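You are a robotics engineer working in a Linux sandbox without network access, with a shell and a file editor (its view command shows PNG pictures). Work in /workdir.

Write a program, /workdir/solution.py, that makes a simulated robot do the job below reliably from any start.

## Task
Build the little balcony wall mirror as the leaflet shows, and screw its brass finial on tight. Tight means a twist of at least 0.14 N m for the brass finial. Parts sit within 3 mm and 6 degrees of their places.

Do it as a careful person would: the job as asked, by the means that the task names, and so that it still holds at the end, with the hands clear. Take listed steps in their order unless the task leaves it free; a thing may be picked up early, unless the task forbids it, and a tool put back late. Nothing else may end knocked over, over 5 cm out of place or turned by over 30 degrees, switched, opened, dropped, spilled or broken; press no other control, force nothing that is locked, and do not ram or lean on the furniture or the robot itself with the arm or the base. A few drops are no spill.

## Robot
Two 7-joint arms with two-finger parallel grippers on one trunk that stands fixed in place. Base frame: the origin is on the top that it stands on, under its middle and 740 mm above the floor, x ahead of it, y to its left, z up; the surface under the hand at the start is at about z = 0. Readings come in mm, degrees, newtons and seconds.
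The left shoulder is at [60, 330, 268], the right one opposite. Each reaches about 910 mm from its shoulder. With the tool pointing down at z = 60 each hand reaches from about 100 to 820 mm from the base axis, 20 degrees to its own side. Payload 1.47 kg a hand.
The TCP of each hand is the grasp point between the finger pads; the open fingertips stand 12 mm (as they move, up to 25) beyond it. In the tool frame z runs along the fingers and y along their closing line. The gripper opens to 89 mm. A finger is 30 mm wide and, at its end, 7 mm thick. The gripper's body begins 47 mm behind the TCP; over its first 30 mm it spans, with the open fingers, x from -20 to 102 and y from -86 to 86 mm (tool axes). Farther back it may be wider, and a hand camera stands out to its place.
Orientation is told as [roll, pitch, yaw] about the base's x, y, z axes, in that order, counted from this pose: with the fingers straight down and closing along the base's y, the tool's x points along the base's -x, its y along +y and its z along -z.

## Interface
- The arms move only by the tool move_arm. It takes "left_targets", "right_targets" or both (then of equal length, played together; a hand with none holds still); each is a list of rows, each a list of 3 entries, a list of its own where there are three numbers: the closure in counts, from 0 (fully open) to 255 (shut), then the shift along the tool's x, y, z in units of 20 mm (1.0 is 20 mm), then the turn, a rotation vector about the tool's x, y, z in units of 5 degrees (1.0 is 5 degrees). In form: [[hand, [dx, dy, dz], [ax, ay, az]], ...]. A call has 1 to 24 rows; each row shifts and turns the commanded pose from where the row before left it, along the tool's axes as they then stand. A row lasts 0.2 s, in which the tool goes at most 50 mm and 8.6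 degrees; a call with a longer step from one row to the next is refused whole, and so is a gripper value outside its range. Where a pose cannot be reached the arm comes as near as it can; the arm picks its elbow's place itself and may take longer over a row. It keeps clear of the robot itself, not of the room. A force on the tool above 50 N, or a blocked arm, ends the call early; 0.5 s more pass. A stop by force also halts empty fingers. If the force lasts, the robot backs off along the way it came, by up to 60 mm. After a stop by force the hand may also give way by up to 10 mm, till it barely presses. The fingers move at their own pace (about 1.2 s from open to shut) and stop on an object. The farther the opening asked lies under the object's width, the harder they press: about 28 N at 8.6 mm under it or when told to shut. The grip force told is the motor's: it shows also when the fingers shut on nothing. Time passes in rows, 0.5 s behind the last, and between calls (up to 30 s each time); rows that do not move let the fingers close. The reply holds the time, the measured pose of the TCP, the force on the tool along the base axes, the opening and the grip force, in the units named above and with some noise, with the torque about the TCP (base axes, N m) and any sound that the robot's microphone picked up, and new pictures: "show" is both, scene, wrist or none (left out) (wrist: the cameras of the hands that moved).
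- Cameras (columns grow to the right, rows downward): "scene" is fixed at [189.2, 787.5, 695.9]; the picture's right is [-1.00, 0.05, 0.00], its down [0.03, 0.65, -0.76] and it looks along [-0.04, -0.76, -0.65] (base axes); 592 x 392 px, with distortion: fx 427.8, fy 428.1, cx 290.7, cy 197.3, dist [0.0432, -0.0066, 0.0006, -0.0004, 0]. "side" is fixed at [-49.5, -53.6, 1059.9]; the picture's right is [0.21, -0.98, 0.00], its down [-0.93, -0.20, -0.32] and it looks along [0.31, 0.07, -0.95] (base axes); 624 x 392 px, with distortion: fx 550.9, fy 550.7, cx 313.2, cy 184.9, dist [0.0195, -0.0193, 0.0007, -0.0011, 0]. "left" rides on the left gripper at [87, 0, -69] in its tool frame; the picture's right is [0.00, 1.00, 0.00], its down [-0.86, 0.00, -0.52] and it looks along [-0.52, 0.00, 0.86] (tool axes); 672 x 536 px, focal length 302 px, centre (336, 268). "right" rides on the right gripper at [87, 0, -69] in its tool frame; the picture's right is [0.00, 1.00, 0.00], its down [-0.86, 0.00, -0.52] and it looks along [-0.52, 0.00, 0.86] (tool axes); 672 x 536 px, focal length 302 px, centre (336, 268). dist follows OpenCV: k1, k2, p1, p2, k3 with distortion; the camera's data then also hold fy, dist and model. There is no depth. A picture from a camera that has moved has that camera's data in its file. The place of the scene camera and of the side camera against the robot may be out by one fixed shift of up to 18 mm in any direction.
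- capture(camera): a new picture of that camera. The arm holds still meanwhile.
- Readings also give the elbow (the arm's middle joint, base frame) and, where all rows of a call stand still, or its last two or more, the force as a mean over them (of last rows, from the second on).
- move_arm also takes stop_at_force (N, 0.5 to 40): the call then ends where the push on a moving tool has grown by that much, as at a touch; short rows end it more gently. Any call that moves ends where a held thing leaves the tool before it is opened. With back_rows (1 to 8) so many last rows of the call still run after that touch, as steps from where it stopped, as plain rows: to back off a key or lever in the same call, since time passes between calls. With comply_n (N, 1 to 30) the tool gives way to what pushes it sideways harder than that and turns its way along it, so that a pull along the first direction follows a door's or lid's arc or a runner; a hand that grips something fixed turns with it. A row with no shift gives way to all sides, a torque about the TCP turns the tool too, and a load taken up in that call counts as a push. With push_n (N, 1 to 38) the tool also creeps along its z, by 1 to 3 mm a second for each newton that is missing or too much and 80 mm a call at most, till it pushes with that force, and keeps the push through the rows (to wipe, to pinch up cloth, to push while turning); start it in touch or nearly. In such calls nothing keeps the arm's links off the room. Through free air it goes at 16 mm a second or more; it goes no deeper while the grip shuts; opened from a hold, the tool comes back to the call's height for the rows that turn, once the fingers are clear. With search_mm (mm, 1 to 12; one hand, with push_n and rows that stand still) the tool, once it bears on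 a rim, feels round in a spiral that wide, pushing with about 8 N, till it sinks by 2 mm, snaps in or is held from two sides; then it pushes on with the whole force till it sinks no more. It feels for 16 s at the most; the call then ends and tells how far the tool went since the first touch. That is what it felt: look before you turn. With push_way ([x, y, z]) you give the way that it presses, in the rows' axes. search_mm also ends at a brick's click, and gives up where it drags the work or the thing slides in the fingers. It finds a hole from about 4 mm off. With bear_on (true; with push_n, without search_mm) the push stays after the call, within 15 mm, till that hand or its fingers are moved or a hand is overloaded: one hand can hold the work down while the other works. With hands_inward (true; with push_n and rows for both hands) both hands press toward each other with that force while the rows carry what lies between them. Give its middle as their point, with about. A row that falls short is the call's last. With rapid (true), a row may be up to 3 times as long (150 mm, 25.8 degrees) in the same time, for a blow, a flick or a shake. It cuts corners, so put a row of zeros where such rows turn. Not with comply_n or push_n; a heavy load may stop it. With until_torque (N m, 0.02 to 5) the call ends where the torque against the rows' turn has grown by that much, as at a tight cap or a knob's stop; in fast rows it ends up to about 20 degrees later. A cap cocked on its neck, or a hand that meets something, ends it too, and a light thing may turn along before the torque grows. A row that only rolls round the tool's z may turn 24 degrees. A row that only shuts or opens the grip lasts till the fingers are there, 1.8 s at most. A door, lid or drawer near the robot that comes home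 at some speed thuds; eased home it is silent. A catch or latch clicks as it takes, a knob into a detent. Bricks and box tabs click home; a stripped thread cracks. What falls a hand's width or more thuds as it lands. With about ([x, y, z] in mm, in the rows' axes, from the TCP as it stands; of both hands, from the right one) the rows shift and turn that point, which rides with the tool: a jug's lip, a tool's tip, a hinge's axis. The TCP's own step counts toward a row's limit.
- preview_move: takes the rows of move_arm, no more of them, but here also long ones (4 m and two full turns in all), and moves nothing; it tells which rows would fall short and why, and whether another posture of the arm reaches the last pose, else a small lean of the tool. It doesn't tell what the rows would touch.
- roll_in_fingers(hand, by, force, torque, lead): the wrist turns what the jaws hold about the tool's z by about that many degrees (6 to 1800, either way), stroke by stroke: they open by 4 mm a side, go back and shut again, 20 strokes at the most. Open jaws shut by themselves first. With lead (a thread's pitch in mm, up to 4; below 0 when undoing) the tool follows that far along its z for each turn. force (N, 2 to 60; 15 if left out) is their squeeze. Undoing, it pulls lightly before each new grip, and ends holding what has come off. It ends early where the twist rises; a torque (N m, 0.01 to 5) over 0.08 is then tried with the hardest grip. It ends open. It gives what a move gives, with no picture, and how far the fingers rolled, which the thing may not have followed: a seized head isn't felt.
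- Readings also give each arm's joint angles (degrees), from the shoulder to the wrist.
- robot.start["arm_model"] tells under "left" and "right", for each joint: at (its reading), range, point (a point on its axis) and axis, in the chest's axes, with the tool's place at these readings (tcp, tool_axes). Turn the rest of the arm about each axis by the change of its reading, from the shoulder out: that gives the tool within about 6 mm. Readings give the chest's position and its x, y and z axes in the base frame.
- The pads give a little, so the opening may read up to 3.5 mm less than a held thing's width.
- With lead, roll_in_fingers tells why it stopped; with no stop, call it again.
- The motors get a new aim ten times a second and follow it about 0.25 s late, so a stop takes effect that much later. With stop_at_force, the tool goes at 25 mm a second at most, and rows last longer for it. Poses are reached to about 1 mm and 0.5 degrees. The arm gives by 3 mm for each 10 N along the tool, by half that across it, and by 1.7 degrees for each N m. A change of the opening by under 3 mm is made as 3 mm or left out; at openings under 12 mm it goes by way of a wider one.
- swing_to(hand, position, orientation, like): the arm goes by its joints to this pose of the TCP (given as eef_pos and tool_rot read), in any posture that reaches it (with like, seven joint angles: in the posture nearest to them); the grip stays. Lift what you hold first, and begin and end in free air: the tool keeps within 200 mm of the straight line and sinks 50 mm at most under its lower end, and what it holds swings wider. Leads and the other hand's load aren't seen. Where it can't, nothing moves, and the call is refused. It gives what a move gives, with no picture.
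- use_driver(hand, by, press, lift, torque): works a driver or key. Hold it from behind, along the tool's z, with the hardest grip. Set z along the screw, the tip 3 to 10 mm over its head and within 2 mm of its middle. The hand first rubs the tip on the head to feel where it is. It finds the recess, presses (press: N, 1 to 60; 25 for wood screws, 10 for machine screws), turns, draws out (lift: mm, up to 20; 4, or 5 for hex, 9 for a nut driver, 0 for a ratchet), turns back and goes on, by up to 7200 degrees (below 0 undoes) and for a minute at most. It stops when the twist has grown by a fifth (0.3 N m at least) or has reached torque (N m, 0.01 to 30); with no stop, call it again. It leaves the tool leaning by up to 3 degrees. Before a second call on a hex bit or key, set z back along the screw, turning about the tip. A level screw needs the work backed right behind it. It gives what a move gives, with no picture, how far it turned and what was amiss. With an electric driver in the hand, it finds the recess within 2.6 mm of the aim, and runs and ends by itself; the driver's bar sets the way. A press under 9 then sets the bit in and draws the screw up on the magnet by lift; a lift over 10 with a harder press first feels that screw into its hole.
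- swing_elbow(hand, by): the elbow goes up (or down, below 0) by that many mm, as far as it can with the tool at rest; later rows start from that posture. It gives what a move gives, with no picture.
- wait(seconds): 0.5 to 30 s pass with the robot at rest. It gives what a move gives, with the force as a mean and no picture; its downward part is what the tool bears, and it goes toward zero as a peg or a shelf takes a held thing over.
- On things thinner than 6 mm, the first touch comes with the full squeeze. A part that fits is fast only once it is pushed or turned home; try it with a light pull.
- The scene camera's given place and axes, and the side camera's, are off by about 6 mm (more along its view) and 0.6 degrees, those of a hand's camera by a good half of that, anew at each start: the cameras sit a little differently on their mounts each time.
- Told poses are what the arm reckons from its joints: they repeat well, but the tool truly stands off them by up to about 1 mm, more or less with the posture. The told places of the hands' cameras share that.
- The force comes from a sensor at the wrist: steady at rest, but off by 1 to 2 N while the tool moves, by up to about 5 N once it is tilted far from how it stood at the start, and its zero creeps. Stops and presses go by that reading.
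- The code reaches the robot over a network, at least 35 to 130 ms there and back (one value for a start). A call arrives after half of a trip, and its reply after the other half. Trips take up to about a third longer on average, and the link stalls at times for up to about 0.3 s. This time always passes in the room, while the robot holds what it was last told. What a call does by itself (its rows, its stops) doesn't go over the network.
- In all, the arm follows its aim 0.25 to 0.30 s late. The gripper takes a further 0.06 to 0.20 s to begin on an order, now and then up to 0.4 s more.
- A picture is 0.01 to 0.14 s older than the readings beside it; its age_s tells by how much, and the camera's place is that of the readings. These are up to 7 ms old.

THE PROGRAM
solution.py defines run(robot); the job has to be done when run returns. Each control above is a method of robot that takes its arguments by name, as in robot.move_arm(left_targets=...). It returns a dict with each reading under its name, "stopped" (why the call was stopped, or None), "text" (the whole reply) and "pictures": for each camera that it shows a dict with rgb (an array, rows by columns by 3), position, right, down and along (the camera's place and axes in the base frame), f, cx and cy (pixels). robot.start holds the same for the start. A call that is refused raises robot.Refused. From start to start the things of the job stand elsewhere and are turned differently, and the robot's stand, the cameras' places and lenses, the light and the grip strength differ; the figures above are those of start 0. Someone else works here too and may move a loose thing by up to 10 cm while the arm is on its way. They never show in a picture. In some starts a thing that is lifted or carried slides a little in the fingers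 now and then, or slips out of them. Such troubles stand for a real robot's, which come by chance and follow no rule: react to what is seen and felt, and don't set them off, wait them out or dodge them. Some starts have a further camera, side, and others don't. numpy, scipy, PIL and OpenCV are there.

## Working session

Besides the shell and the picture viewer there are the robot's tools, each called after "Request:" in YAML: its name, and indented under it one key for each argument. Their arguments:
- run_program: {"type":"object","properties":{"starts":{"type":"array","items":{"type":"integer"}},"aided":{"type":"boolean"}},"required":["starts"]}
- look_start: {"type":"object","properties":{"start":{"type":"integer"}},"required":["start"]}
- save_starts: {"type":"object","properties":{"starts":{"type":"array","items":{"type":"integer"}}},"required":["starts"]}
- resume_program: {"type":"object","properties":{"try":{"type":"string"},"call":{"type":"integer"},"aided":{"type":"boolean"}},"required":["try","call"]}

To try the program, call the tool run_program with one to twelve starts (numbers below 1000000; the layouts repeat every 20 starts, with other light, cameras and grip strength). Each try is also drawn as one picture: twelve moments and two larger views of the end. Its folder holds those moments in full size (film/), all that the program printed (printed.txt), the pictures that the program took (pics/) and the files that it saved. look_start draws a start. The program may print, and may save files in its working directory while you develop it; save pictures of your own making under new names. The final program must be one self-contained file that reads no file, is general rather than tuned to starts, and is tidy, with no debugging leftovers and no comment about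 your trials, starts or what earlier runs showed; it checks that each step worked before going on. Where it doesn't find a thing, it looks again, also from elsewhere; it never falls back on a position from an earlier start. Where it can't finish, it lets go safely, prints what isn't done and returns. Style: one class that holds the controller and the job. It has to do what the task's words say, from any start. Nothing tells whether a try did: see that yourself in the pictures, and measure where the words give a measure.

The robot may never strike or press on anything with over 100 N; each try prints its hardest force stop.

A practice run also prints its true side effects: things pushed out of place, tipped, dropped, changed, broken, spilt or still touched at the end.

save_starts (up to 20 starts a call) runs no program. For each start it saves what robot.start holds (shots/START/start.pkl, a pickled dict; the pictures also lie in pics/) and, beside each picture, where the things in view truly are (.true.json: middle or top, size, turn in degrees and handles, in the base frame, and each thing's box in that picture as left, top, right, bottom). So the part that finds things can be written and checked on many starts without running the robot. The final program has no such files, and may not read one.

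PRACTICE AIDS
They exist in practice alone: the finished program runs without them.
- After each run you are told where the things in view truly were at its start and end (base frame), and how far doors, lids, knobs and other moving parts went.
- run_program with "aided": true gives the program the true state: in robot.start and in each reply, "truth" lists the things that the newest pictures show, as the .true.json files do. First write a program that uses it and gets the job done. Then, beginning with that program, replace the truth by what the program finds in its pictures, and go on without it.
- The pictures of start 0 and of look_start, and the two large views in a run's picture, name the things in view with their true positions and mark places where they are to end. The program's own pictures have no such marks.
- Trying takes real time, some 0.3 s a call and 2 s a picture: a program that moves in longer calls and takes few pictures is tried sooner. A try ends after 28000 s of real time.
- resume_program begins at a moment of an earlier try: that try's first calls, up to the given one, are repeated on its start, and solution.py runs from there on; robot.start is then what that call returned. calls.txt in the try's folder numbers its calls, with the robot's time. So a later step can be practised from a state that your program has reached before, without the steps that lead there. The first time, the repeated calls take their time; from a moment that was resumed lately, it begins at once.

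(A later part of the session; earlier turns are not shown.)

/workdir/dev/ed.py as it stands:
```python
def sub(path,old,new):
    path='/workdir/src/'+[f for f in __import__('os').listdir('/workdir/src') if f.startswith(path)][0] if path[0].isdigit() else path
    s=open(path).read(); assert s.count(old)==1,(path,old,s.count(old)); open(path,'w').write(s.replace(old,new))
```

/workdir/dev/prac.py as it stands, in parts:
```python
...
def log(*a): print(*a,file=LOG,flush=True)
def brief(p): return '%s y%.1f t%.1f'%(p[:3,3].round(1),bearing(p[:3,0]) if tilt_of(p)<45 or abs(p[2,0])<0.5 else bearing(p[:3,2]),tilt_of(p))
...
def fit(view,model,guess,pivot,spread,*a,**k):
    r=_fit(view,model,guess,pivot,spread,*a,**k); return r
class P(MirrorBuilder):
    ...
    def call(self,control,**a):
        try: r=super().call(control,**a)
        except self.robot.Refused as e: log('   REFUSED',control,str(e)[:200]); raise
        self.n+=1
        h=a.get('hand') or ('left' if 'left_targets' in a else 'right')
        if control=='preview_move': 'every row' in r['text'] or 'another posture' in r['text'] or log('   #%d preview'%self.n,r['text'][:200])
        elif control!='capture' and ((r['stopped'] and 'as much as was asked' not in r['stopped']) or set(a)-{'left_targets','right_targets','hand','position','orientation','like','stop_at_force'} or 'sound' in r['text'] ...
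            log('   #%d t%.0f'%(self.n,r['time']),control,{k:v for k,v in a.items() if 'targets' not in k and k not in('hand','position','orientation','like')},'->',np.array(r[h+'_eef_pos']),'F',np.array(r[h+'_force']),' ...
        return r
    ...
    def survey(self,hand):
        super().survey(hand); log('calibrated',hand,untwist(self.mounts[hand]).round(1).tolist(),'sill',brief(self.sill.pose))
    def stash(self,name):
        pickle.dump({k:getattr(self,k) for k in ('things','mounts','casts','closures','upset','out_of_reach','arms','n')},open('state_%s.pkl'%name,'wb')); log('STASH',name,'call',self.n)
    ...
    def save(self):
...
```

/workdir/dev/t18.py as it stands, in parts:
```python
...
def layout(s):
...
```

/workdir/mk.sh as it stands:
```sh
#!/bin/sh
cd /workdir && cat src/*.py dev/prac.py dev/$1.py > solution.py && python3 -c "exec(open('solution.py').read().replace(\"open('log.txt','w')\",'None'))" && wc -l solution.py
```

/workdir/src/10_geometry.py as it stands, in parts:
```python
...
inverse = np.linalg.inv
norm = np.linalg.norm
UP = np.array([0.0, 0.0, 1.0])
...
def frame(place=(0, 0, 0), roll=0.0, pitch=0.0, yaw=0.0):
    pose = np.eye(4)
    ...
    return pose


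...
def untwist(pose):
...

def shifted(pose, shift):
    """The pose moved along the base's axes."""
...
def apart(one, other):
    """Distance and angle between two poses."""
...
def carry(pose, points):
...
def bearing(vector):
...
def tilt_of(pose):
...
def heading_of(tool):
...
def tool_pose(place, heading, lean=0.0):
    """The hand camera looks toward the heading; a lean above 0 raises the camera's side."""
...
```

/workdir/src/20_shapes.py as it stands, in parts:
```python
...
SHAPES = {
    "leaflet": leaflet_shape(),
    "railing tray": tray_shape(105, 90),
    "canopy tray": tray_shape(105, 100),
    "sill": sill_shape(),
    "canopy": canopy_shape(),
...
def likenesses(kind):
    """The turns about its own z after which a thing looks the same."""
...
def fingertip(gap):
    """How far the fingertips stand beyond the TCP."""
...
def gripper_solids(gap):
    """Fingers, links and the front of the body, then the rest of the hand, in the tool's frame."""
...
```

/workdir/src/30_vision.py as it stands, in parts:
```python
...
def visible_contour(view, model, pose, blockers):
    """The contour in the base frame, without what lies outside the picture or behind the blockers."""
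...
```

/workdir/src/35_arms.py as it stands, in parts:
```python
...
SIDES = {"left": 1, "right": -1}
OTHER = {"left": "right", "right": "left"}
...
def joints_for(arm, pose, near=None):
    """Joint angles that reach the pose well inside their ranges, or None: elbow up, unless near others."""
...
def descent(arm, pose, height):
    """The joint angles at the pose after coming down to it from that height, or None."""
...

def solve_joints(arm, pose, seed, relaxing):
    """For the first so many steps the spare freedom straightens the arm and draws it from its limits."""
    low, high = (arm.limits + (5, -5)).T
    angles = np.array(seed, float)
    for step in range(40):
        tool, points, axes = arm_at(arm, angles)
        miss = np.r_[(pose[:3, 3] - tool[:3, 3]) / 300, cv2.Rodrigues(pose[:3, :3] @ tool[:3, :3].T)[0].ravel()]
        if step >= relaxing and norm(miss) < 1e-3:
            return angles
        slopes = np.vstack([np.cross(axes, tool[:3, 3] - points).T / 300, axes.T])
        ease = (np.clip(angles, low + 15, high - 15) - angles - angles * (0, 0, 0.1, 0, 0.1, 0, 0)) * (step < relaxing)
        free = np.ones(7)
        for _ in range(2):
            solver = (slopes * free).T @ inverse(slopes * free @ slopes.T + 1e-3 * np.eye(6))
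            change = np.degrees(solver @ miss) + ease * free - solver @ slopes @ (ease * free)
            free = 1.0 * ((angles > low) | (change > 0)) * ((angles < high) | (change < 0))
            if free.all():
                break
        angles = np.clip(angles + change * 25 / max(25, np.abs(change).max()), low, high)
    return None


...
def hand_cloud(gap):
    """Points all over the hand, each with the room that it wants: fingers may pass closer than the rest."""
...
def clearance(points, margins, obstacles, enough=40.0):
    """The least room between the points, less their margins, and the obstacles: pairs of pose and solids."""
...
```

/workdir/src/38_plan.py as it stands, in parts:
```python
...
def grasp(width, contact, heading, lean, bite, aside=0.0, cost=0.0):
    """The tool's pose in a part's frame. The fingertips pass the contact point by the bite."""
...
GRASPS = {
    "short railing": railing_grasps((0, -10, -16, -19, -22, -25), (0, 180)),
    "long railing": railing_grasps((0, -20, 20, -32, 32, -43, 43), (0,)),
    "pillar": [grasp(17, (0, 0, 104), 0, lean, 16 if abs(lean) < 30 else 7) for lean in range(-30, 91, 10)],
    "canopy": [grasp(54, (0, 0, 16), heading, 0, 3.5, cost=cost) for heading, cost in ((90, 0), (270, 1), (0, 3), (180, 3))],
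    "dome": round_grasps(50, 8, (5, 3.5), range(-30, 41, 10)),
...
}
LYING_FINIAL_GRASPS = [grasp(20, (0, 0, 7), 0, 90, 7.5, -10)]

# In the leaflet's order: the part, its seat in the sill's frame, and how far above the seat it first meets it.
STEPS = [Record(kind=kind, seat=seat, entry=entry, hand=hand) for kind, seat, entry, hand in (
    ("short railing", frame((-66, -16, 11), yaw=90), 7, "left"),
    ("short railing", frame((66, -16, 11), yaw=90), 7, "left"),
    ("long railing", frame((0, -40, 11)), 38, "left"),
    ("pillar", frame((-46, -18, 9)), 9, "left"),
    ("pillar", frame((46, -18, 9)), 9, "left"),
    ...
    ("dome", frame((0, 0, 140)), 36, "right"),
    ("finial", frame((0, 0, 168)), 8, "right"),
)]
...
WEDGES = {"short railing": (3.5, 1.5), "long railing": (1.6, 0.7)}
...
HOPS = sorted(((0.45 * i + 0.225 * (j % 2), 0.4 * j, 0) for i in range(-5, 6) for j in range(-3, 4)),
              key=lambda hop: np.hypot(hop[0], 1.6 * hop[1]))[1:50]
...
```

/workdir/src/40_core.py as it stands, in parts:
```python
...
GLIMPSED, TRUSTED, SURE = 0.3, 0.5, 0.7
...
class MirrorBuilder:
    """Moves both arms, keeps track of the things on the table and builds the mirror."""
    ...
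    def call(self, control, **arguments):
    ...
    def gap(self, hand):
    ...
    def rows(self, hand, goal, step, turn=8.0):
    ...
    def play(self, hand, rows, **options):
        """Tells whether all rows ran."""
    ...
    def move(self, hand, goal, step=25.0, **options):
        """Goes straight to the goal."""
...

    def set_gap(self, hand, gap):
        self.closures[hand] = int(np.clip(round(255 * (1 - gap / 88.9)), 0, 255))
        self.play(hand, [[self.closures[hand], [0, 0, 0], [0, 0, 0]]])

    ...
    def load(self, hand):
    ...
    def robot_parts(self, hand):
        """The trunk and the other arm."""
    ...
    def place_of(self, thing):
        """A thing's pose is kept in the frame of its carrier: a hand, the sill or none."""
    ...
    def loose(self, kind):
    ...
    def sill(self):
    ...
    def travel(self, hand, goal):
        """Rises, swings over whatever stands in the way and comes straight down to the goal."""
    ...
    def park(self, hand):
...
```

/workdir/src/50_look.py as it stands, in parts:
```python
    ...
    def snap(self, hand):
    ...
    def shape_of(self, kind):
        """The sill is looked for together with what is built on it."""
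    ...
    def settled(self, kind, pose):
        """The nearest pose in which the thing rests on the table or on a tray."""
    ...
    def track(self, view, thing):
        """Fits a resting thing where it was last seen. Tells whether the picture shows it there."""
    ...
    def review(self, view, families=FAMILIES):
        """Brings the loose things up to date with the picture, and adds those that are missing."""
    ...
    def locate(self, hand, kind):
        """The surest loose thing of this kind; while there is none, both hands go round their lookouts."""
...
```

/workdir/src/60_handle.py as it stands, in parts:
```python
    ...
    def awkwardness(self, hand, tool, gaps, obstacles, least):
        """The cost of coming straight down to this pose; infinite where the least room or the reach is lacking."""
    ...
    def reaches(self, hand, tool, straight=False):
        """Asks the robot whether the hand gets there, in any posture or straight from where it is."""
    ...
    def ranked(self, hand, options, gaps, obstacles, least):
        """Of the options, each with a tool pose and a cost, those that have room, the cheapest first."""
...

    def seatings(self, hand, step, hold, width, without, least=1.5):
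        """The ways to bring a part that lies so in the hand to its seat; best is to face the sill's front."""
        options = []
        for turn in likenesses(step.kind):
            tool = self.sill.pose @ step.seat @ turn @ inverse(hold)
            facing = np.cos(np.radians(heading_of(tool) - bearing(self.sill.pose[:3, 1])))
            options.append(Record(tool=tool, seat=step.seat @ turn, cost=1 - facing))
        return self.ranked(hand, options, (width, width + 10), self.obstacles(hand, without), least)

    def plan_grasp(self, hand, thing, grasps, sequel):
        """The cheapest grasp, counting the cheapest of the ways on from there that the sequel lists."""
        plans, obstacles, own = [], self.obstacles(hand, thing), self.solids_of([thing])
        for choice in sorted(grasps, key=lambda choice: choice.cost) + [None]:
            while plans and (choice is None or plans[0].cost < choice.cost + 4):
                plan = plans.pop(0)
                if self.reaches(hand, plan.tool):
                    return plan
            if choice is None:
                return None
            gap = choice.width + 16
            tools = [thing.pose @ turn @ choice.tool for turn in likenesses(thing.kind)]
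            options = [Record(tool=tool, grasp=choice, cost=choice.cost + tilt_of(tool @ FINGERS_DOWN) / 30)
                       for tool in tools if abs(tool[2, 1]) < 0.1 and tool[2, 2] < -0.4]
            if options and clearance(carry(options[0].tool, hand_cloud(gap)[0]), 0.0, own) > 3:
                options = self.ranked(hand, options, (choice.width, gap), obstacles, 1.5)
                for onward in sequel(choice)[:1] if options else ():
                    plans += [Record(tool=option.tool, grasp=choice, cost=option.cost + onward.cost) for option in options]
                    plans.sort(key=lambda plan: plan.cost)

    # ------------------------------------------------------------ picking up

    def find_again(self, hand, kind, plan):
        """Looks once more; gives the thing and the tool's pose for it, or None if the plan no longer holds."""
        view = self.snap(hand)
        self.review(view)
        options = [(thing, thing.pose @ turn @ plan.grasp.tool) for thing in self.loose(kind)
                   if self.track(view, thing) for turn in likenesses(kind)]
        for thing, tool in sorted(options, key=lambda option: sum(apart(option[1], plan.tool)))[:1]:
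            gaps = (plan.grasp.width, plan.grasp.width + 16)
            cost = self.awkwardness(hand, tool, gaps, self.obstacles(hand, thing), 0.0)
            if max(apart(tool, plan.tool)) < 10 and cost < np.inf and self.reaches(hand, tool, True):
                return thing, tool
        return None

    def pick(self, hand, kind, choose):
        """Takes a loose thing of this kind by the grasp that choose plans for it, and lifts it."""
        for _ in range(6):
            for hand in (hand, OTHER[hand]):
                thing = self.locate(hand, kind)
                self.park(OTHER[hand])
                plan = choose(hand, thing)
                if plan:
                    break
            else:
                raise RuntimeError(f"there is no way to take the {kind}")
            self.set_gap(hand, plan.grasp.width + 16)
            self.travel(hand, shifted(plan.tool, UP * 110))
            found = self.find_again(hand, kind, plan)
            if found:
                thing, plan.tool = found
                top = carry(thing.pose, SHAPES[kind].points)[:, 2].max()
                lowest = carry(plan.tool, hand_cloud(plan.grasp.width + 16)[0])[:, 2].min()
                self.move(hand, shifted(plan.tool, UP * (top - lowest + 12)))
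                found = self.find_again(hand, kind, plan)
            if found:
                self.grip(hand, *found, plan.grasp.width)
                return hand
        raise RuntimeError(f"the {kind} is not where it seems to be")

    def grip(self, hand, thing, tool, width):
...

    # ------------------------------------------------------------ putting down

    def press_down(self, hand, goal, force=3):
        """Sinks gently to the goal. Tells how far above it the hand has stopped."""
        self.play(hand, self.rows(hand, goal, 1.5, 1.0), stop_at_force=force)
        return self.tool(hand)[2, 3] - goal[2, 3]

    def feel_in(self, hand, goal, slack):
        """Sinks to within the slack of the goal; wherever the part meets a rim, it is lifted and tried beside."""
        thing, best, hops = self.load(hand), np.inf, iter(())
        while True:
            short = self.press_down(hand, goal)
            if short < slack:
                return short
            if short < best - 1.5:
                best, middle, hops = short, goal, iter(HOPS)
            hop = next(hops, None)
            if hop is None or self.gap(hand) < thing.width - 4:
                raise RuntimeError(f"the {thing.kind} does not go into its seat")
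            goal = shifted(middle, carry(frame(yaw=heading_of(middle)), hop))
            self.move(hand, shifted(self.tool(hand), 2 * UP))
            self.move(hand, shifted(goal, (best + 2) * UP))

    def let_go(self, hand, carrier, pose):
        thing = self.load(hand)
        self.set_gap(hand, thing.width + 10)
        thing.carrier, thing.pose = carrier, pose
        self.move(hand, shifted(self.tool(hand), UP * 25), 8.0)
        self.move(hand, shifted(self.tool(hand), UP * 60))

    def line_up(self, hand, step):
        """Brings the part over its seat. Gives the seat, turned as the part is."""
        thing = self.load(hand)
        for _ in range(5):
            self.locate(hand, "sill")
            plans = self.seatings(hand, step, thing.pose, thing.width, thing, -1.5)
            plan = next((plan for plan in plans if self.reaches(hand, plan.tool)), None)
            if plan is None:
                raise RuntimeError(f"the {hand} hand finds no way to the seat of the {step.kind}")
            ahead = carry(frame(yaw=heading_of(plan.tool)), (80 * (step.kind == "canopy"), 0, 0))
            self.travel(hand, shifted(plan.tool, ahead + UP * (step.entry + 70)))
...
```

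```bash
cd /workdir && python3 - <<'E'
import pickle,numpy as np
st=pickle.load(open('shots/0/start.pkl','rb'))
for h in ('left','right'):
    m=st['arm_model'][h]; print(m['range'], m['axis'][6], m['tool_axes'][2])
for r in ('019_start5','020_start5','021_start5'):
    V=pickle.load(open(f'runs/{r}/views.pkl','rb'))
    for n,d in list(V.items())[:2]+list(V.items())[-1:]: print(r,n,d['readings']['left_joint angles'],d['readings']['left_tool_rot'])
E
cat > /tmp/e1.py <<'E'
exec(open('/workdir/dev/ed.py').read())
s=open('/workdir/src/60_handle.py').read()
head=s[:s.index('    # ------------------------------------------------------------ picking up')]
open('/workdir/src/60_handle.py','w').write(head)
open('/workdir/src/65_pick.py','w').write('''    # ------------------------------------------------------------ picking up

    def find_again(self, hand, kind, plan):
        """Looks once more; gives the thing and the tool's pose for it, or None if the plan no longer holds."""
        view = self.snap(hand)
        self.review(view)
        options = [(thing, thing.pose @ turn @ plan.grasp.tool) for thing in self.loose(kind)
                   if self.track(view, thing) for turn in likenesses(kind)]
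        for thing, tool in sorted(options, key=lambda option: sum(apart(option[1], plan.tool)))[:1]:
            gaps = (plan.grasp.width, plan.grasp.width + 16)
            cost = self.awkwardness(hand, tool, gaps, self.obstacles(hand, thing), 0.0)
            if max(apart(tool, plan.tool)) < 10 and cost < np.inf and self.reaches(hand, tool, True):
                return thing, tool
        return None

    def pick(self, hand, kind, plan):
        """Comes down in stages, looking at each, and lifts the thing. Tells whether it was where planned."""
        self.set_gap(hand, plan.grasp.width + 16)
        self.travel(hand, shifted(plan.tool, UP * 110))
        found = self.find_again(hand, kind, plan)
        if found:
            thing, plan.tool = found
            top = carry(thing.pose, SHAPES[kind].points)[:, 2].max()
            lowest = carry(plan.tool, hand_cloud(plan.grasp.width + 16)[0])[:, 2].min()
            self.move(hand, shifted(plan.tool, UP * (top - lowest + 12)))
            found = self.find_again(hand, kind, plan)
        if found:
            self.grip(hand, *found, plan.grasp.width)
        return bool(found)

    def grip(self, hand, thing, tool, width):
        self.move(hand, shifted(tool, UP * (self.tool(hand)[2, 3] - tool[2, 3] - 4)))
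        self.move(hand, tool, 4.0, stop_at_force=6)
        self.set_gap(hand, 0)
        if not width - 4 < self.gap(hand) < width + 2:
            self.set_gap(hand, width + 16)
            raise RuntimeError(f"the fingers missed the {thing.kind}")
        thing.carrier, thing.width = hand, width
        thing.pose = thing.taken = inverse(self.tool(hand)) @ thing.pose
        self.move(hand, shifted(tool, UP * 15), 4.0)
        self.move(hand, shifted(tool, UP * 60))
        self.check_hold(self.snap(hand))

    def check_hold(self, view):
        """Finds how the part lies between the fingers: as it was taken, unless it has plainly slid."""
        thing = self.load(view.hand)
        if view.gap < thing.width - 4:
            raise RuntimeError(f"the {thing.kind} has slipped out")
        pads = view.tool @ frame((0, 0, fingertip(view.gap) - 8))
        blockers = [(view.tool, gripper_solids(view.gap + 7)[0])]
        result, slid = (fit(view, SHAPES[thing.kind], view.tool @ thing.taken, pads, spread, blockers)
                        for spread in ((0.4, 0.7, 0.3, 0.4, 0.5, 0.4), (0.8, 0.7, 4, 0.4, 5, 0.4)))
        if slid.match > result.match + 0.1:
            result, thing.taken = slid, inverse(view.tool) @ slid.pose
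        if result.match < GLIMPSED:
            raise RuntimeError(f"the {thing.kind} has slipped")
        thing.pose = inverse(view.tool) @ result.pose
        return result

    def fetch(self, step):
        """Takes the step's part and tells in which hand. What cannot go straight to its seat is first set aside."""
        for _ in range(8):
            thing = self.locate(step.hand, step.kind)
            hand, plan, direct = self.choose(step, thing)
            if self.pick(hand, step.kind, plan):
                if direct:
                    return hand
                self.set_aside(hand)
        raise RuntimeError(f"the {step.kind} is not where it seems to be")

''')
open('/workdir/src/70_place.py','w').write('''    # ------------------------------------------------------------ putting down

    def press_down(self, hand, goal, force=4):
        """Sinks gently to the goal. Tells how far above it the hand has stopped."""
        self.play(hand, self.rows(hand, goal, 1.5, 1.0), stop_at_force=force)
        return self.tool(hand)[2, 3] - goal[2, 3]

    def feel_in(self, hand, goal, slack):
        """Sinks to within the slack of the goal; wherever the part meets a rim, it is lifted and tried beside."""
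        thing, best, hops = self.load(hand), np.inf, iter(())
        while True:
            short = self.press_down(hand, goal)
            if short < slack:
                return short
            if short < best - 1.5:
                best, middle, hops = short, goal, iter(HOPS)
            hop = next(hops, None)
            if hop is None or self.gap(hand) < thing.width - 4:
                raise RuntimeError(f"the {thing.kind} does not go into its seat")
            goal = shifted(middle, carry(frame(yaw=heading_of(middle)), hop))
            self.move(hand, shifted(self.tool(hand), 2 * UP))
            self.move(hand, shifted(goal, (best + 2) * UP))

    def withdraw(self, hand, width):
        self.set_gap(hand, width + 10)
        self.move(hand, shifted(self.tool(hand), UP * 25), 8.0)
        self.move(hand, shifted(self.tool(hand), UP * 60))

    def set_aside(self, hand):
        """Puts the held part down on a free spot of the table."""
        thing = self.load(hand)
        options = self.landings(hand, thing, thing.pose)
        tool = next((option.tool for option in options if self.reaches(hand, option.tool)), None)
        if tool is None:
            raise RuntimeError(f"there is no room to put the {thing.kind} down")
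        self.travel(hand, shifted(tool, UP * 80))
        self.move(hand, shifted(tool, UP * 10), stop_at_force=6)
        if self.press_down(hand, shifted(tool, -5 * UP)) > 9:
            raise RuntimeError(f"something is in the way of the {thing.kind}")
        thing.carrier, thing.pose = None, self.settled(thing.kind, self.place_of(thing))
        self.withdraw(hand, thing.width)
        self.review(self.snap(hand))

    def line_up(self, hand, step):
        """Brings the part over its seat. Gives the seat, turned as the part is."""
        thing = self.load(hand)
        for _ in range(5):
            self.locate(hand, "sill")
            plans = self.seatings(hand, step, thing, thing.pose, -1.5)
            plan = next((plan for plan in plans if self.reaches(hand, plan.tool)), None)
            if plan is None:
                raise RuntimeError(f"the {hand} hand finds no way to the seat of the {step.kind}")
            ahead = carry(frame(yaw=heading_of(plan.tool)), (80 * (step.kind == "canopy"), 0, 0))
            self.travel(hand, shifted(plan.tool, ahead + UP * (step.entry + 70)))
            for rise in (8, 5):
                view = self.snap(hand)
                self.check_hold(view)
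                in_view = visible_contour(view, self.shape_of("sill"), self.sill.pose, self.blockers(view, [self.sill]))[1]
                if not self.track(view, self.sill) and (rise == 8 or in_view > 0.3):
                    self.sill.trust = 0.0
                    self.review(view, [("sill",)])
                    break
                goal = self.sill.pose @ plan.seat @ inverse(thing.pose)
                if max(apart(goal, plan.tool)) > 10 or not self.reaches(hand, goal, True):
                    break
                self.move(hand, shifted(goal, UP * (step.entry + rise)), 5.0, stop_at_force=6)
            else:
                return plan.seat
        raise RuntimeError("the sill is not where it seems to be")

    def wedge_in(self, hand, step, goal):
        """Dips a railing's corner into the slot, slides it to the slot's end and levels it. Gives the goal from there."""
        hold, (slope, back) = self.load(hand).pose, WEDGES[step.kind]
        end = np.sign(inverse(hold)[0, 3]) if SHAPES[step.kind].period == 180 else -1
        corner = hold @ frame((end * SHAPES[step.kind].hull[:, 0].max(), 0, 0))
        tilt = corner @ frame(pitch=end * slope) @ inverse(corner)
        along = end * (goal @ hold)[:3, 0]
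        dipped = shifted(goal @ tilt, 3.5 * UP - back * along)
        self.move(hand, shifted(dipped, UP * (step.entry + 1.5)))
        self.feel_in(hand, dipped, 1.5)
        self.play(hand, self.rows(hand, shifted(self.tool(hand), (back + 0.6) * along), 1.5), stop_at_force=2.5)
        goal = shifted(goal, (1, 1, 0) * (self.tool(hand) @ inverse(tilt) - goal)[:3, 3])
        if self.press_down(hand, shifted(goal, 2.5 * UP), 7) > 1.5:
            raise RuntimeError(f"the {step.kind} does not go into its slot")
        return goal

    def insert(self, hand, step):
        """Lowers the held part into its seat and lets go of it once it is seen to be there."""
        seat, thing = self.line_up(hand, step), self.load(hand)
        goal = self.sill.pose @ seat @ inverse(thing.pose)
        if step.kind in WEDGES:
            goal = self.wedge_in(hand, step, goal)
        if self.feel_in(hand, shifted(goal, -5 * UP), 7.5) < 0.7:
            raise RuntimeError(f"the {step.kind} meets no seat")
        self.check_hold(self.snap(hand))
        miss = untwist(inverse(self.sill.pose @ seat) @ self.place_of(thing))
        if abs(miss[2]) > 3 or norm(miss[3:5]) > 4:
            raise RuntimeError(f"the {step.kind} has slid in the fingers instead of going in")
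        thing.carrier, thing.pose = "sill", seat
        self.withdraw(hand, thing.width)

    def check_seat(self, hand, thing):
        view = self.snap(hand)
        self.track(view, self.sill)
        seat = self.place_of(thing)
        middle = frame(carry(seat, SHAPES[thing.kind].middle))
        result = fit(view, SHAPES[thing.kind], seat, middle, (1, 1, 2, 1, 1, 1), self.blockers(view, [thing]))
        return result, apart(seat, result.pose)

    # ------------------------------------------------------------ the finial

    def start_thread(self, hand, step):
        """Feels the height of the stud's top with the finial's rim, then lowers the finial's hole onto it."""
        seat, thing = self.line_up(hand, step), self.load(hand)
        goal = self.sill.pose @ seat @ inverse(thing.pose)
        beside = goal @ frame((0, 4, 0))
        self.move(hand, shifted(beside, UP * (step.entry + 4)))
        rim = self.press_down(hand, beside)
        if abs(rim - step.entry) > 3:
            raise RuntimeError("the finial does not meet the stud")
        for pose in (beside, goal):
            self.move(hand, shifted(pose, UP * (rim + 2)))
        self.feel_in(hand, goal, rim - 1.5)
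        thing.carrier, thing.pose = "sill", seat

    def screw_down(self, hand):
        """Spins the finial until it bears on the dome, with too little twist to drag the mirror far round."""
        for _ in range(10):
            if self.call("roll_in_fingers", hand=hand, by=360, lead=PITCH, torque=0.05)["stopped"]:
                return
        raise RuntimeError("the finial does not come down on the dome")

    def tighten(self, hand):
        """Turns on in small steps, pressing the mirror onto the table so that it stays. Gives the twist reached."""
        zero, best = self.readings[hand + "_torque"][2], 0.0
        self.set_gap(hand, 0)
        for count in range(24):
            self.play(hand, [[255, [0, 0, 0], [0, 0, 0.3]]] * 2, push_n=6 + count / 6)
            torque = self.readings[hand + "_torque"][2] - zero
            best = max(best, torque)
            if best >= TIGHT + 0.05 or (best >= TIGHT + 0.02 and torque < best - 0.03):
                break
        return best

    def add(self, step):
        hand = self.fetch(step)
        thing = self.load(hand)
        if step.kind == "finial":
            self.start_thread(hand, step)
            self.screw_down(hand)
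            self.torque = self.tighten(hand)
            self.withdraw(hand, 24)
        else:
            self.insert(hand, step)
        self.check_seat(hand, thing)
''')
sub('60','''    def seatings(self, hand, step, hold, width, without, least=1.5):
        """The ways to bring a part that lies so in the hand to its seat; best is to face the sill's front."""
        options = []
        for turn in likenesses(step.kind):
            tool = self.sill.pose @ step.seat @ turn @ inverse(hold)
            facing = np.cos(np.radians(heading_of(tool) - bearing(self.sill.pose[:3, 1])))
            options.append(Record(tool=tool, seat=step.seat @ turn, cost=1 - facing))
        return self.ranked(hand, options, (width, width + 10), self.obstacles(hand, without), least)
''','''    def seatings(self, hand, step, thing, hold, least=1.5):
        """The ways to bring a part that lies so in the hand to its seat; best is to face the sill's front."""
        options, width = [], width_of(thing.kind)
        for turn in likenesses(step.kind):
            tool = self.sill.pose @ step.seat @ turn @ inverse(hold)
            facing = np.cos(np.radians(heading_of(tool) - bearing(self.sill.pose[:3, 1])))
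            if step.kind != "finial" or can_screw(self.arms[hand], tool):
                options.append(Record(tool=tool, seat=step.seat @ turn, cost=1 - facing))
        return self.ranked(hand, options, (width, width + 10), self.obstacles(hand, thing), least)

    def free_spots(self, hand, thing):
        """The places on the table that are most open and easiest to reach, each with a cost."""
        obstacles, shoulder, spots = self.obstacles(hand, thing)[1:], self.arms[hand].points[0], []
        for x, y in itertools.product(range(160, 561, 40), range(-560, 561, 40)):
            low, high = (clearance(np.array([(x, y, z)], float), 0.0, obstacles, 140) for z in (8, 110))
            if low > 55 and high > 75:
                stretch = abs(np.hypot(x - shoulder[0], y - shoulder[1]) - 380)
                spots.append(((280 - low - high) / 40 + stretch / 50 + abs(y) / 300, (x, y, 0)))
        return sorted(spots)[:8]

    def landings(self, hand, thing, hold):
        """The ways to put down a part that lies so in the hand: upright if it can stand, else as it lay."""
        model, width, options = SHAPES[thing.kind], width_of(thing.kind), []
        upright = np.degrees(np.arctan2(hold[0, 2], -hold[2, 2]))
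        leans = [(np.clip(upright, -STEEPEST, STEEPEST), 0)] * (thing.kind != "pillar")
        leans += [(upright - np.sign(upright) * 90, 10)] * (abs(upright) > STEEPEST)
        for (cost, spot), (lean, extra), heading in itertools.product(self.free_spots(hand, thing), leans, range(0, 360, 30)):
            tool = tool_pose((0, 0, 0), heading, lean)
            foot = np.r_[carry(tool @ hold, model.middle)[:2], carry(tool @ hold, model.points)[:, 2].min()]
            options.append(Record(tool=shifted(tool, spot - foot), cost=cost + extra))
        return self.ranked(hand, options, (width, width + 10), self.obstacles(hand, thing), 0.5)
''')
sub('60','''                    plans.sort(key=lambda plan: plan.cost)
''','''                    plans.sort(key=lambda plan: plan.cost)

    def choose(self, step, thing):
        """The hand and the grasp for the thing, and whether that grasp serves to seat it."""
        lying = step.kind == "finial" and tilt_of(thing.pose) > 45
        for direct, hand in itertools.product((False,) if lying else (True, False), (step.hand, OTHER[step.hand])):
            def sequel(choice):
                hold = inverse(choice.tool)
                return self.seatings(hand, step, thing, hold) if direct else self.landings(hand, thing, hold)

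            self.park(OTHER[hand])
            plan = self.plan_grasp(hand, thing, LYING_FINIAL_GRASPS if lying else GRASPS[step.kind], sequel)
            if plan:
                return hand, plan, direct
        raise RuntimeError(f"there is no way to take the {step.kind}")
''')
sub('38','LYING_FINIAL_GRASPS = [grasp(20, (0, 0, 7), 0, 90, 7.5, -10)]\n','''LYING_FINIAL_GRASPS = [grasp(20, (0, 0, 7), 0, 90, 7.5, -10), grasp(20, (0, 0, 7), 0, -90, 7.5)]

# The most that the hand can lean near the table.
STEEPEST = 62

# The lead of the finial's thread, and the twist in N m from which it counts as tight.
PITCH, TIGHT = 1.0, 0.14


def width_of(kind):
    return GRASPS[kind][0].width

''')
sub('38','("finial", frame((0, 0, 168)), 8, "right")','("finial", frame((0, 0, 167.3)), 8.3, "right")')
sub('35','def solve_joints(','''def can_screw(arm, pose):
    """Whether the last joint alone can turn the tool on by half a turn from this pose."""
    angles = joints_for(arm, pose)
    return angles is not None and arm.limits[6, 0] + 20 < angles[6] < arm.limits[6, 1] - 180


def solve_joints(''')
E
python3 /tmp/e1.py
```

```text
[[-175.0, 175.0], [-116.0, 118.0], [-175.0, 175.0], [-3.0, 181.0], [-175.0, 175.0], [-95.0, 178.0], [-175.0, 175.0]] [0.001, 0.0006, 1.0] [-0.001, -0.0006, -1.0]
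[[-175.0, 175.0], [-116.0, 118.0], [-175.0, 175.0], [-3.0, 181.0], [-175.0, 175.0], [-95.0, 178.0], [-175.0, 175.0]] [0.0002, -0.0001, -1.0] [0.0002, -0.0001, -1.0]
019_start5 311 [73.2, 44.0, 0.6, 67.8, -0.3, 68.3, 25.7] [0.1, -0.1, 132.0]
019_start5 314 [72.7, 47.6, 0.8, 72.7, -0.6, 59.7, 25.6] [0.1, 0.0, 132.0]
019_start5 363 [43.4, -29.6, 4.2, 148.6, 2.8, 60.8, 140.5] [-0.2, -0.3, -85.2]
020_start5 332 [60.9, -30.1, -12.1, 149.2, -6.2, 60.5, -31.6] [0.5, 0.3, 94.8]
020_start5 334 [119.6, -60.3, -56.9, 145.1, -47.1, 82.6, -175.3] [-0.1, 0.4, -85.9]
020_start5 336 [82.2, -33.6, -31.3, 148.6, -18.5, 62.5, -72.6] [0.4, 0.3, 43.2]
021_start5 332 [78.2, -33.1, -28.0, 149.0, -16.6, 62.1, -40.2] [0.3, 0.1, 77.6]
021_start5 335 [78.9, -33.1, -28.7, 149.0, -16.8, 61.9, -43.7] [0.3, 0.2, 73.9]
021_start5 361 [88.0, -36.1, -37.1, 149.3, -23.1, 62.7, -90.1] [-0.3, 0.3, 22.3]
```

```bash
cd /workdir && cat > /tmp/e2.py <<'E'
exec(open('/workdir/dev/ed.py').read())
sub('35','''    """Whether the last joint alone can turn the tool on by half a turn from this pose."""
    angles = joints_for(arm, pose)
    return angles is not None and arm.limits[6, 0] + 20 < angles[6] < arm.limits[6, 1] - 180
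''','''    """Whether the last joint alone can turn the tool on by well over half a turn from this pose."""
    angles, way = joints_for(arm, pose), np.sign(arm.axes[6] @ arm.tool[:3, 2])
    return angles is not None and arm.limits[6, 0] < angles[6] + 220 * way < arm.limits[6, 1]
''')
sub('70','''        for _ in range(10):
            if self.call("roll_in_fingers", hand=hand, by=360, lead=PITCH, torque=0.05)["stopped"]:
                return
''','''        start = heading_of(self.tool(hand))
        self.closures[hand] = round(255 * (1 - 30 / 88.9))
        for _ in range(4):
            if self.call("roll_in_fingers", hand=hand, by=900, lead=PITCH, torque=0.05)["stopped"]:
                return
            self.roll(hand, -((start - heading_of(self.tool(hand)) + 45) % 360 - 45), 15)
''')
sub('70','''            self.play(hand, [[255, [0, 0, 0], [0, 0, 0.3]]] * 2, push_n=6 + count / 6)
''','''            self.roll(hand, 3, 2, push_n=6 + count / 6)
''')
sub('40','''    def set_gap(self''','''    def roll(self, hand, angle, count, **options):
        """Turns the tool about its own z, in so many rows."""
        self.play(hand, [[self.closures[hand], [0, 0, 0], [0, 0, angle / count / 5]]] * count, **options)

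    def set_gap(self''')
sub('dev/prac.py','''    def press_down(self''','''    def roll(self,hand,*a,**k):
        super().roll(hand,*a,**k); r=self.readings; log('ROLL',a,'T',r[hand+'_torque'],'gap',r[hand+'_finger_gap'],'z',r[hand+'_eef_pos'][2],r[hand+'_joint angles'])
    def press_down(self''')
sub('dev/prac.py',"set(a)-{'left_targets','right_targets','hand','position','orientation','like','stop_at_force'}","set(a)-{'left_targets','right_targets','hand','position','orientation','like','stop_at_force','push_n'}")
E
python3 /tmp/e2.py
cat > dev/run_a.py <<'E'
def run(robot):
    b=P(robot)
    try:
        b.survey('right'); b.survey('left')
        for t in b.things: log(t.kind,brief(t.pose),round(t.trust,2),round(t.lead,2))
        for i,s in enumerate(STEPS):
            b.stash(i); log('==== STEP',s.kind); b.add(s)
        b.stash(8); print('done',b.torque); b.park('left'); b.park('right')
    except Exception: log(traceback.format_exc()); print(traceback.format_exc()[-100:])
    b.save()
E
cat > dev/t28.py <<'E'
exec(open('/workdir/dev/t18.py').read().split("if __name__")[0])
for s in map(int,sys.argv[1].split(',')):
    b=layout(s); out=[]; b.park=lambda h:None
    for i,st in enumerate(STEPS):
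        th=b.loose(st.kind)[0]; o=''
        if i in eval(sys.argv[2]):
          for rep in range(3):
            t0=time.time()
            try: h,p,direct=b.choose(st,th)
            except RuntimeError as e: o+='FAIL'; break
            o+='%s%s %.0f/%.0f %.0fs '%(h[0],'' if direct else '*',p.cost,np.degrees(np.arcsin(p.tool[2,0])),time.time()-t0)
            if direct: break
            hold=inverse(p.grasp.tool); L=b.landings(h,th,hold)[0]; o+='%s>%s t%.0f '%(th.pose[:2,3],L.tool[:2,3],tilt_of(L.tool@hold)); th.pose=b.settled(th.kind,L.tool@hold)
          out.append(o)
        th.carrier='sill'; th.pose=st.seat
    print(s,'|'.join(out),flush=True)
E
(python3 dev/t28.py 0,1,2,3,4,5,6,7,8,9 '[7]' > /tmp/a.txt 2>&1 &  python3 dev/t28.py 10,11,12,13,14,15,16,17,18,19 '[7]' > /tmp/b.txt 2>&1; wait); cat /tmp/a.txt /tmp/b.txt
```

```text
Traceback (most recent call last):
  File "/workdir/dev/t28.py", line 9, in <module>
    try: h,p,direct=b.choose(st,th)
                    ~~~~~~~~^^^^^^^
  File "all_src", line 1220, in choose
  File "all_src", line 1207, in plan_grasp
  File "all_src", line 1217, in sequel
  File "all_src", line 1184, in landings
TypeError: can't multiply sequence by non-int of type 'numpy.bool'
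Traceback (most recent call last):
  File "/workdir/dev/t28.py", line 9, in <module>
    try: h,p,direct=b.choose(st,th)
                    ~~~~~~~~^^^^^^^
  File "all_src", line 1220, in choose
  File "all_src", line 1207, in plan_grasp
  File "all_src", line 1217, in sequel
  File "all_src", line 1184, in landings
TypeError: can't multiply sequence by non-int of type 'numpy.bool'
```

```bash
cd /workdir && cat > /tmp/e2.py <<'E'
exec(open('/workdir/dev/ed.py').read())
sub('60','''        leans = [(np.clip(upright, -STEEPEST, STEEPEST), 0)] * (thing.kind != "pillar")
        leans += [(upright - np.sign(upright) * 90, 10)] * (abs(upright) > STEEPEST)
''','''        leans = [] if thing.kind == "pillar" else [(np.clip(upright, -STEEPEST, STEEPEST), 0)]
        leans += [(upright - np.sign(upright) * 90, 10)] if abs(upright) > STEEPEST else []
''')
E
python3 /tmp/e2.py
(python3 dev/t28.py 0,1,2,3,4,5,6,7,8,9 '[7]' > /tmp/a.txt 2>&1 &  python3 dev/t28.py 10,11,12,13,14,15,16,17,18,19 '[7]' > /tmp/b.txt 2>&1; wait); cat /tmp/a.txt /tmp/b.txt
```

```text
0 l* 16/0 7s [ 115. -173.]>[480. 145.] t28 r 8/0 1s 
1 l* 17/0 2s [ 114. -186.]>[488. 253.] t28 r 8/0 1s 
2 l* 25/0 4s [ 130. -146.]>[432. 275.] t90 r* 28/0 4s [426. 272.]>[ 351. -560.] t90 r* 17/0 6s [ 344. -560.]>[ 352. -573.] t28 
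3 r* 20/0 3s [ 242. -369.]>[175.  40.] t28 r 8/0 1s 
4 l 9/0 2s 
5 l 8/0 2s 
6 r* 18/0 7s [100. -86.]>[ 400. -495.] t28 r 7/0 1s 
7 FAIL
8 FAIL
9 l* 15/0 7s [ 166. -199.]>[440. 185.] t28 r 8/0 1s 
10 l* 26/0 4s [ 176. -182.]>[392. 115.] t90 r* 16/0 7s [386. 112.]>[ 352. -573.] t28 r 8/0 1s 
11 l* 16/0 7s [  79. -172.]>[488. 213.] t28 r 7/0 1s 
12 r* 19/0 6s [214. -83.]>[ 400. -535.] t28 r 8/0 1s 
13 l* 16/0 7s [ 145. -151.]>[507. 168.] t28 r 8/0 1s 
14 l* 15/0 6s [ 116. -141.]>[448. 333.] t28 l 7/0 2s 
15 l* 16/0 3s [ 123. -219.]>[373. 552.] t28 l 7/0 2s 
16 FAIL
17 FAIL
18 FAIL
19 l* 16/0 7s [  88. -190.]>[507. 168.] t28 r 8/0 1s 
```

```bash
cd /workdir && cat > dev/t29.py <<'E'
exec(open('/workdir/dev/t18.py').read().split("if __name__")[0])
for s in map(int,sys.argv[1].split(',')):
    b=layout(s); b.park=lambda h:None
    for st in STEPS[:7]:
        th=b.loose(st.kind)[0]; th.carrier='sill'; th.pose=st.seat
    th=b.loose('finial')[0]; print(s,th.pose[:3,3],'axis %.0f'%bearing(th.pose[:3,2]),'tilt %.0f'%tilt_of(th.pose),'sill',b.sill.pose[:2,3],'tray',b.loose('canopy tray')[0].pose[:2,3])
    for h in SIDES:
        for g in LYING_FINIAL_GRASPS:
            for t in [th.pose@turn@g.tool for turn in likenesses('finial')]:
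                if abs(t[2,1])<0.1 and t[2,2]<-0.4:
                    pts,m=hand_cloud(36); obs=b.obstacles(h,th)
                    cl=[round(min(clearance(carry(t,pts)+UP*r,m,[o]) for r in (0,35,70,130))) for o in obs]
                    print('   ',h,'hd %.0f'%heading_of(t),cl,descent(b.arms[h],t,110))
E
python3 dev/t29.py 7,8,16,17,18,2,10
```

```text
7 [  54. -216.   10.] axis -71 tilt 90 sill [322.  65.] tray [ 314. -187.]
    left hd -251 [3, 40, 40, 40, -59, -44, 34, 40, 40, 40, 40, 40, 40, 40, 40, 40, 40, 40] [ 90.  33.   0. 106.  -0.  40.  19.]
    left hd -71 [3, 40, 40, 40, -25, -29, 33, 40, 40, 40, 40, 40, 40, 40, 40, 40, 40, 40] [  85.   32.    6.  109.   -5.   40. -157.]
    right hd -251 [3, 40, 40, 40, -59, 40, 40, 40, 40, 40, 40, 40, 40, 40, 40, 40, 40, 40] None
    right hd -71 [3, 40, 40, 40, -25, 40, 40, 40, 40, 40, 40, 40, 40, 40, 40, 40, 40, 40] None
8 [  83. -211.   10.] axis -168 tilt 90 sill [220.  32.] tray [ 260. -250.]
    left hd 12 [3, 40, 40, 40, -22, -16, 40, 40, 40, 40, 40, 40, 40, 40, 40, 40, 40, 40] [ 89.  30.   0. 111.   0.  38. -79.]
    left hd -168 [3, 40, 40, 40, -17, -11, 40, 40, 40, 40, 40, 40, 40, 40, 40, 40, 40, 40] [ 88.  30.   0. 111.   0.  38. 100.]
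    right hd 12 [3, 40, 40, 40, -22, 40, 40, 40, 40, 40, 40, 40, 40, 40, 40, 40, 40, 40] None
    right hd -168 [3, 40, 40, 40, -17, 40, 40, 40, 40, 40, 40, 40, 40, 40, 40, 40, 40, 40] None
16 [ 221. -387.   15.] axis -74 tilt 90 sill [ 251. -156.] tray [ 305. -413.]
    left hd -254 [8, 40, 32, 40, 40, 40, 40, 40, 40, 40, 40, 40, 40, 40, 40, 40, -2, 40] None
    left hd -74 [8, 40, 32, 40, 40, 40, 40, 40, 40, 40, 40, 40, 40, 40, 40, 40, -2, 40] None
    right hd -254 [8, 40, 40, 40, 40, 40, 40, 40, 40, 40, 40, 40, 40, 40, 40, 40, -2, 40] None
    right hd -74 [8, 40, 40, 40, 40, 40, 40, 40, 40, 40, 40, 40, 40, 40, 40, 40, -2, 40] None
17 [ 227. -367.   15.] axis 154 tilt 90 sill [253. -59.] tray [ 291. -336.]
    left hd -26 [8, 40, 40, 40, -29, -26, 40, 40, 40, 40, 40, 40, 40, 40, 40, 40, -2, 40] [  78.   64.    0.   51.   -0.   66. -128.]
    left hd -206 [8, 40, 39, 40, 32, 26, 40, 40, 40, 40, 40, 40, 40, 40, 40, 40, -2, 40] [77. 67.  0. 46. -0. 68. 51.]
    right hd -26 [8, 40, 40, 40, -29, 40, 40, 40, 40, 40, 40, 40, 40, 40, 40, 40, -2, 40] None
    right hd -206 [8, 40, 40, 40, 32, 40, 40, 40, 40, 40, 40, 40, 40, 40, 40, 40, -2, 40] None
18 [ 131. -235.   10.] axis -43 tilt 90 sill [310. -31.] tray [ 305. -324.]
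    left hd -223 [3, 40, 40, 40, -22, -8, 40, 40, 40, 40, 40, 40, 40, 40, 40, 40, 26, 40] [ 82.  37.   0. 101.   0.  43.  39.]
    left hd -43 [3, 40, 40, 40, -22, -9, 40, 40, 40, 40, 40, 40, 40, 40, 40, 40, 33, 40] [  82.   35.    0.  103.   -0.   42. -141.]
    right hd -223 [3, 40, 40, 40, -22, 40, 40, 40, 40, 40, 40, 40, 40, 40, 40, 40, 26, 40] None
    right hd -43 [3, 40, 40, 40, -22, 40, 40, 40, 40, 40, 40, 40, 40, 40, 40, 40, 33, 40] NoneTraceback (most recent call last):
  File "/workdir/dev/t29.py", line 6, in <module>
    th=b.loose('finial')[0]; print(s,th.pose[:3,3],'axis %.0f'%bearing(th.pose[:3,2]),'tilt %.0f'%tilt_of(th.pose),'sill',b.sill.pose[:2,3],'tray',b.loose('canopy tray')[0].pose[:2,3])
                                                                                                                                                   ~~~~~~~~~~~~~~~~~~~~~~^^^
IndexError: list index out of range
```

```bash
cd /workdir && cat > dev/run_x.py <<'E'
def run(robot):
    b=P(robot)
    def ok(hand,tool):
        step = untwist(inverse(b.tool(hand)) @ tool)
        t=robot.preview_move(**{hand+'_targets':[[b.closures[hand], (step[:3] / 20).tolist(), (step[3:] / 5).tolist()]]})['text']
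        return ('every row is in reach' in t or 'another posture of the arm reaches' in t),t
    try:
        b.park('right'); b.set_gap('left',34); b.set_gap('right',34); b.travel('left',tool_pose((200,-100,330),-120))
        log(b.angles('right'))
        for way in (90,50,15):
            for dh in (180,90,0):
                out=''; last=''
                for d in (180,150,130,115,100,85,70):
                    p=np.array([60+d*np.cos(np.radians(way)),-330+d*np.sin(np.radians(way)),28]); t=tool_pose(p,way+dh)
                    r,txt=ok('left',t); pts,m=hand_cloud(34)
                    out+=' %d:%s(%.0f)'%(d,'Y' if r else 'n',clearance(carry(t,pts),m,b.robot_parts('left')))
                    if not r: last=txt; break
                log('left',way,dh,out,last[:230])
        b.snap('left')
        b.travel('left',tool_pose((250,-200,400),-150,20)); b.snap('left')
        b.park('left'); b.travel('right',tool_pose((330,-330,250),180))
        for lean in (0,15,30,45):
            out=''; last=''
            for d in (240,210,190,170,150,130,110,90):
                t=tool_pose((60+d,-330,30),180,-lean); r,txt=ok('right',t); out+=' %d:%s%s'%(d,'Y' if r else 'n','' if descent(b.arms['right'],t,110) is None else '+')
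                if not r: last=txt
            log('right lean',-lean,out,last[:230])
    except Exception: log(traceback.format_exc()); print(traceback.format_exc()[-100:])
    b.save()
E
./mk.sh run_x
```

```text
1550 solution.py
```

Request:
run_program:
  starts: [7]
  aided: true

```text
start 7: the program ran to its end; ended at 20 s after 27 calls; force stops 0; side effects: none; picture: runs/023_start7/film.png
truly, at the start (base frame, mm): mirror wall sill middle [333.0, 62.0, 88.0], turned 73.0 degrees; short railing middle [304.0, 351.0, 24.0], turned -103.0 degrees; short railing middle [282.0, 257.0, 24.0], turned -103.0 degrees; long railing middle [352.0, 290.0, 24.0], turned -103.0 degrees; turned pillar middle [251.0, 355.0, 66.0], turned -103.0 degrees; turned pillar middle [232.0, 277.0, 66.0], turned -103.0 degrees; red canopy middle [353.0, -187.0, 16.0], turned -90.0 degrees; white dome middle [39.0, -141.0, 14.0], turned -75.0 degrees; brass finial middle [59.0, -231.0, 10.0], turned -71.0 degrees; balcony mirror leaflet middle [549.0, -224.0, 133.0], turned -93.0 degrees; canopy tray middle [314.0, -187.0, 7.0], turned -90.0 degrees; railing tray middle [298.0, 303.0, 8.0], turned -103.0 degrees
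truly, at the end (base frame, mm): mirror wall sill middle [333.0, 62.0, 88.0], turned 73.0 degrees; short railing middle [304.0, 351.0, 24.0], turned -103.0 degrees; short railing middle [282.0, 257.0, 24.0], turned -103.0 degrees; long railing middle [352.0, 290.0, 24.0], turned -103.0 degrees; turned pillar middle [251.0, 355.0, 66.0], turned -103.0 degrees; turned pillar middle [232.0, 277.0, 66.0], turned -103.0 degrees; red canopy middle [353.0, -187.0, 16.0], turned -90.0 degrees; white dome middle [39.0, -141.0, 14.0], turned -75.0 degrees; brass finial middle [59.0, -231.0, 10.0], turned -71.0 degrees; canopy tray middle [314.0, -187.0, 7.0], turned -90.0 degrees; balcony mirror leaflet middle [549.0, -224.0, 133.0], turned -93.0 degrees
se RuntimeError(f"the {hand} hand finds no free way")
RuntimeError: the left hand finds no free way
```

```bash
cd /workdir && python3 - <<'E'
exec(open('/workdir/dev/lib2.py').read())
st=pickle.load(open('/workdir/shots/7/start.pkl','rb')); b=MirrorBuilder(Record(start=st))
for h in (-120,-90,180,150): print(h,joints_for(b.arms['left'],tool_pose((200,-100,330),h)))
print(b.angles('left'))
E
grep -n "Error\|line" runs/023_start7/log.txt | head; sed -i "s/b.travel('left',tool_pose((200,-100,330),-120))/b.travel('left',tool_pose((260,0,330),180))/; s/b.travel('left',tool_pose((250,-200,400),-150,20))/b.travel('left',tool_pose((300,-200,400),180,20))/" dev/run_x.py; ./mk.sh run_x
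```

```text
-120 [ 71.98  -5.32   0.   106.09   0.    79.23 131.98]
-90 [ 68.31  -5.32   3.48 106.08   0.33  79.23 161.69]
180 [ 71.98  -5.33   0.   106.1    0.    79.22  71.98]
150 [ 71.98  -5.33   0.   106.1    0.    79.22  41.98]
[  65.2  -42.5  -37.6  127.8  -24.2   88.4 -143.5]
12:  File "solution.py", line 1542, in run
15:  File "solution.py", line 978, in park
18:  File "solution.py", line 959, in travel
19:    raise RuntimeError(f"the {hand} hand finds no free way")
20:RuntimeError: the left hand finds no free way
1550 solution.py
```

```bash
cd /workdir && head -12 runs/023_start7/log.txt | cut -c1-330; ls runs/023_start7/pics
```

```text
[-40.4 -33.5   1.  100.4   0.6 113.2 -39.5]
left 90 180  180:Y(3) 150:n(24) left hand would fall short: row 1 (row 1: the arm would meet the other arm; short by 110.0 mm and 10.0 degrees; no clear posture reaches the last pose from here; it does with the tool turned by [-11.0, -11.0, 0.0] degrees about th
left 90 90  180:Y(40) 150:n(24) left hand would fall short: row 1 (row 1: the arm would meet the other arm; short by 135.0 mm and 23.0 degrees; no clear posture reaches the last pose from here; it does with the tool turned by [0.0, -15.0, 0.0] degrees about the 
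left 90 0  180:Y(14) 150:n(-16) left hand would fall short: row 1 (row 1: the arm would meet the other arm; short by 156.0 mm and 69.0 degrees; no clear posture reaches the last pose from here; it does with the tool turned by [-15.0, 0.0, 0.0] degrees about the 
left 50 180  180:Y(40) 150:n(32) left hand would fall short: row 1 (row 1: the arm would meet the other arm; short by 125.0 mm and 4.0 degrees; no clear posture reaches the last pose from here; it does with the tool turned by [-15.0, -1.0, 0.0] degrees about the 
left 50 90  180:Y(40) 150:n(28) left hand would fall short: row 1 (row 1: the arm would meet the other arm; short by 105.0 mm and 32.0 degrees; no clear posture reaches the last pose from here; it does with the tool turned by [-15.0, -1.0, 0.0] degrees about the
left 50 0  180:Y(14) 150:n(-16) left hand would fall short: row 1 (row 1: the arm would meet the robot's body; short by 184.0 mm and 96.0 degrees; no clear posture reaches the last pose from here; it does with the tool turned by [-30.0, -3.0, 0.0] degrees about 
left 15 180  180:Y(40) 150:n(31) left hand would fall short: row 1 (row 1: the arm would meet the other arm; short by 176.0 mm and 22.0 degrees; no clear posture reaches the last pose from here; it does with the tool turned by [-13.0, 8.0, 0.0] degrees about the 
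left 15 90  180:Y(40) 150:n(28) left hand would fall short: row 1 (row 1: the arm would meet the other arm; short by 137.0 mm and 51.0 degrees; no clear posture reaches the last pose from here; it does with the tool turned by [-13.0, 8.0, 0.0] degrees about the 
left 15 0  180:n(14) left hand would fall short: row 1 (row 1: the arm would meet the robot's body; short by 163.0 mm and 62.0 degrees; no clear posture reaches the last pose from here; it does with the tool turned by [-14.0, -4.0, 0.0] degrees about 
Traceback (most recent call last):
  File "solution.py", line 1542, in run
000_left.json
000_left.png
000_right.json
000_right.png
000_scene.json
000_scene.png
000_side.json
000_side.png
025_left.json
025_left.png
030_left.json
030_left.png
```

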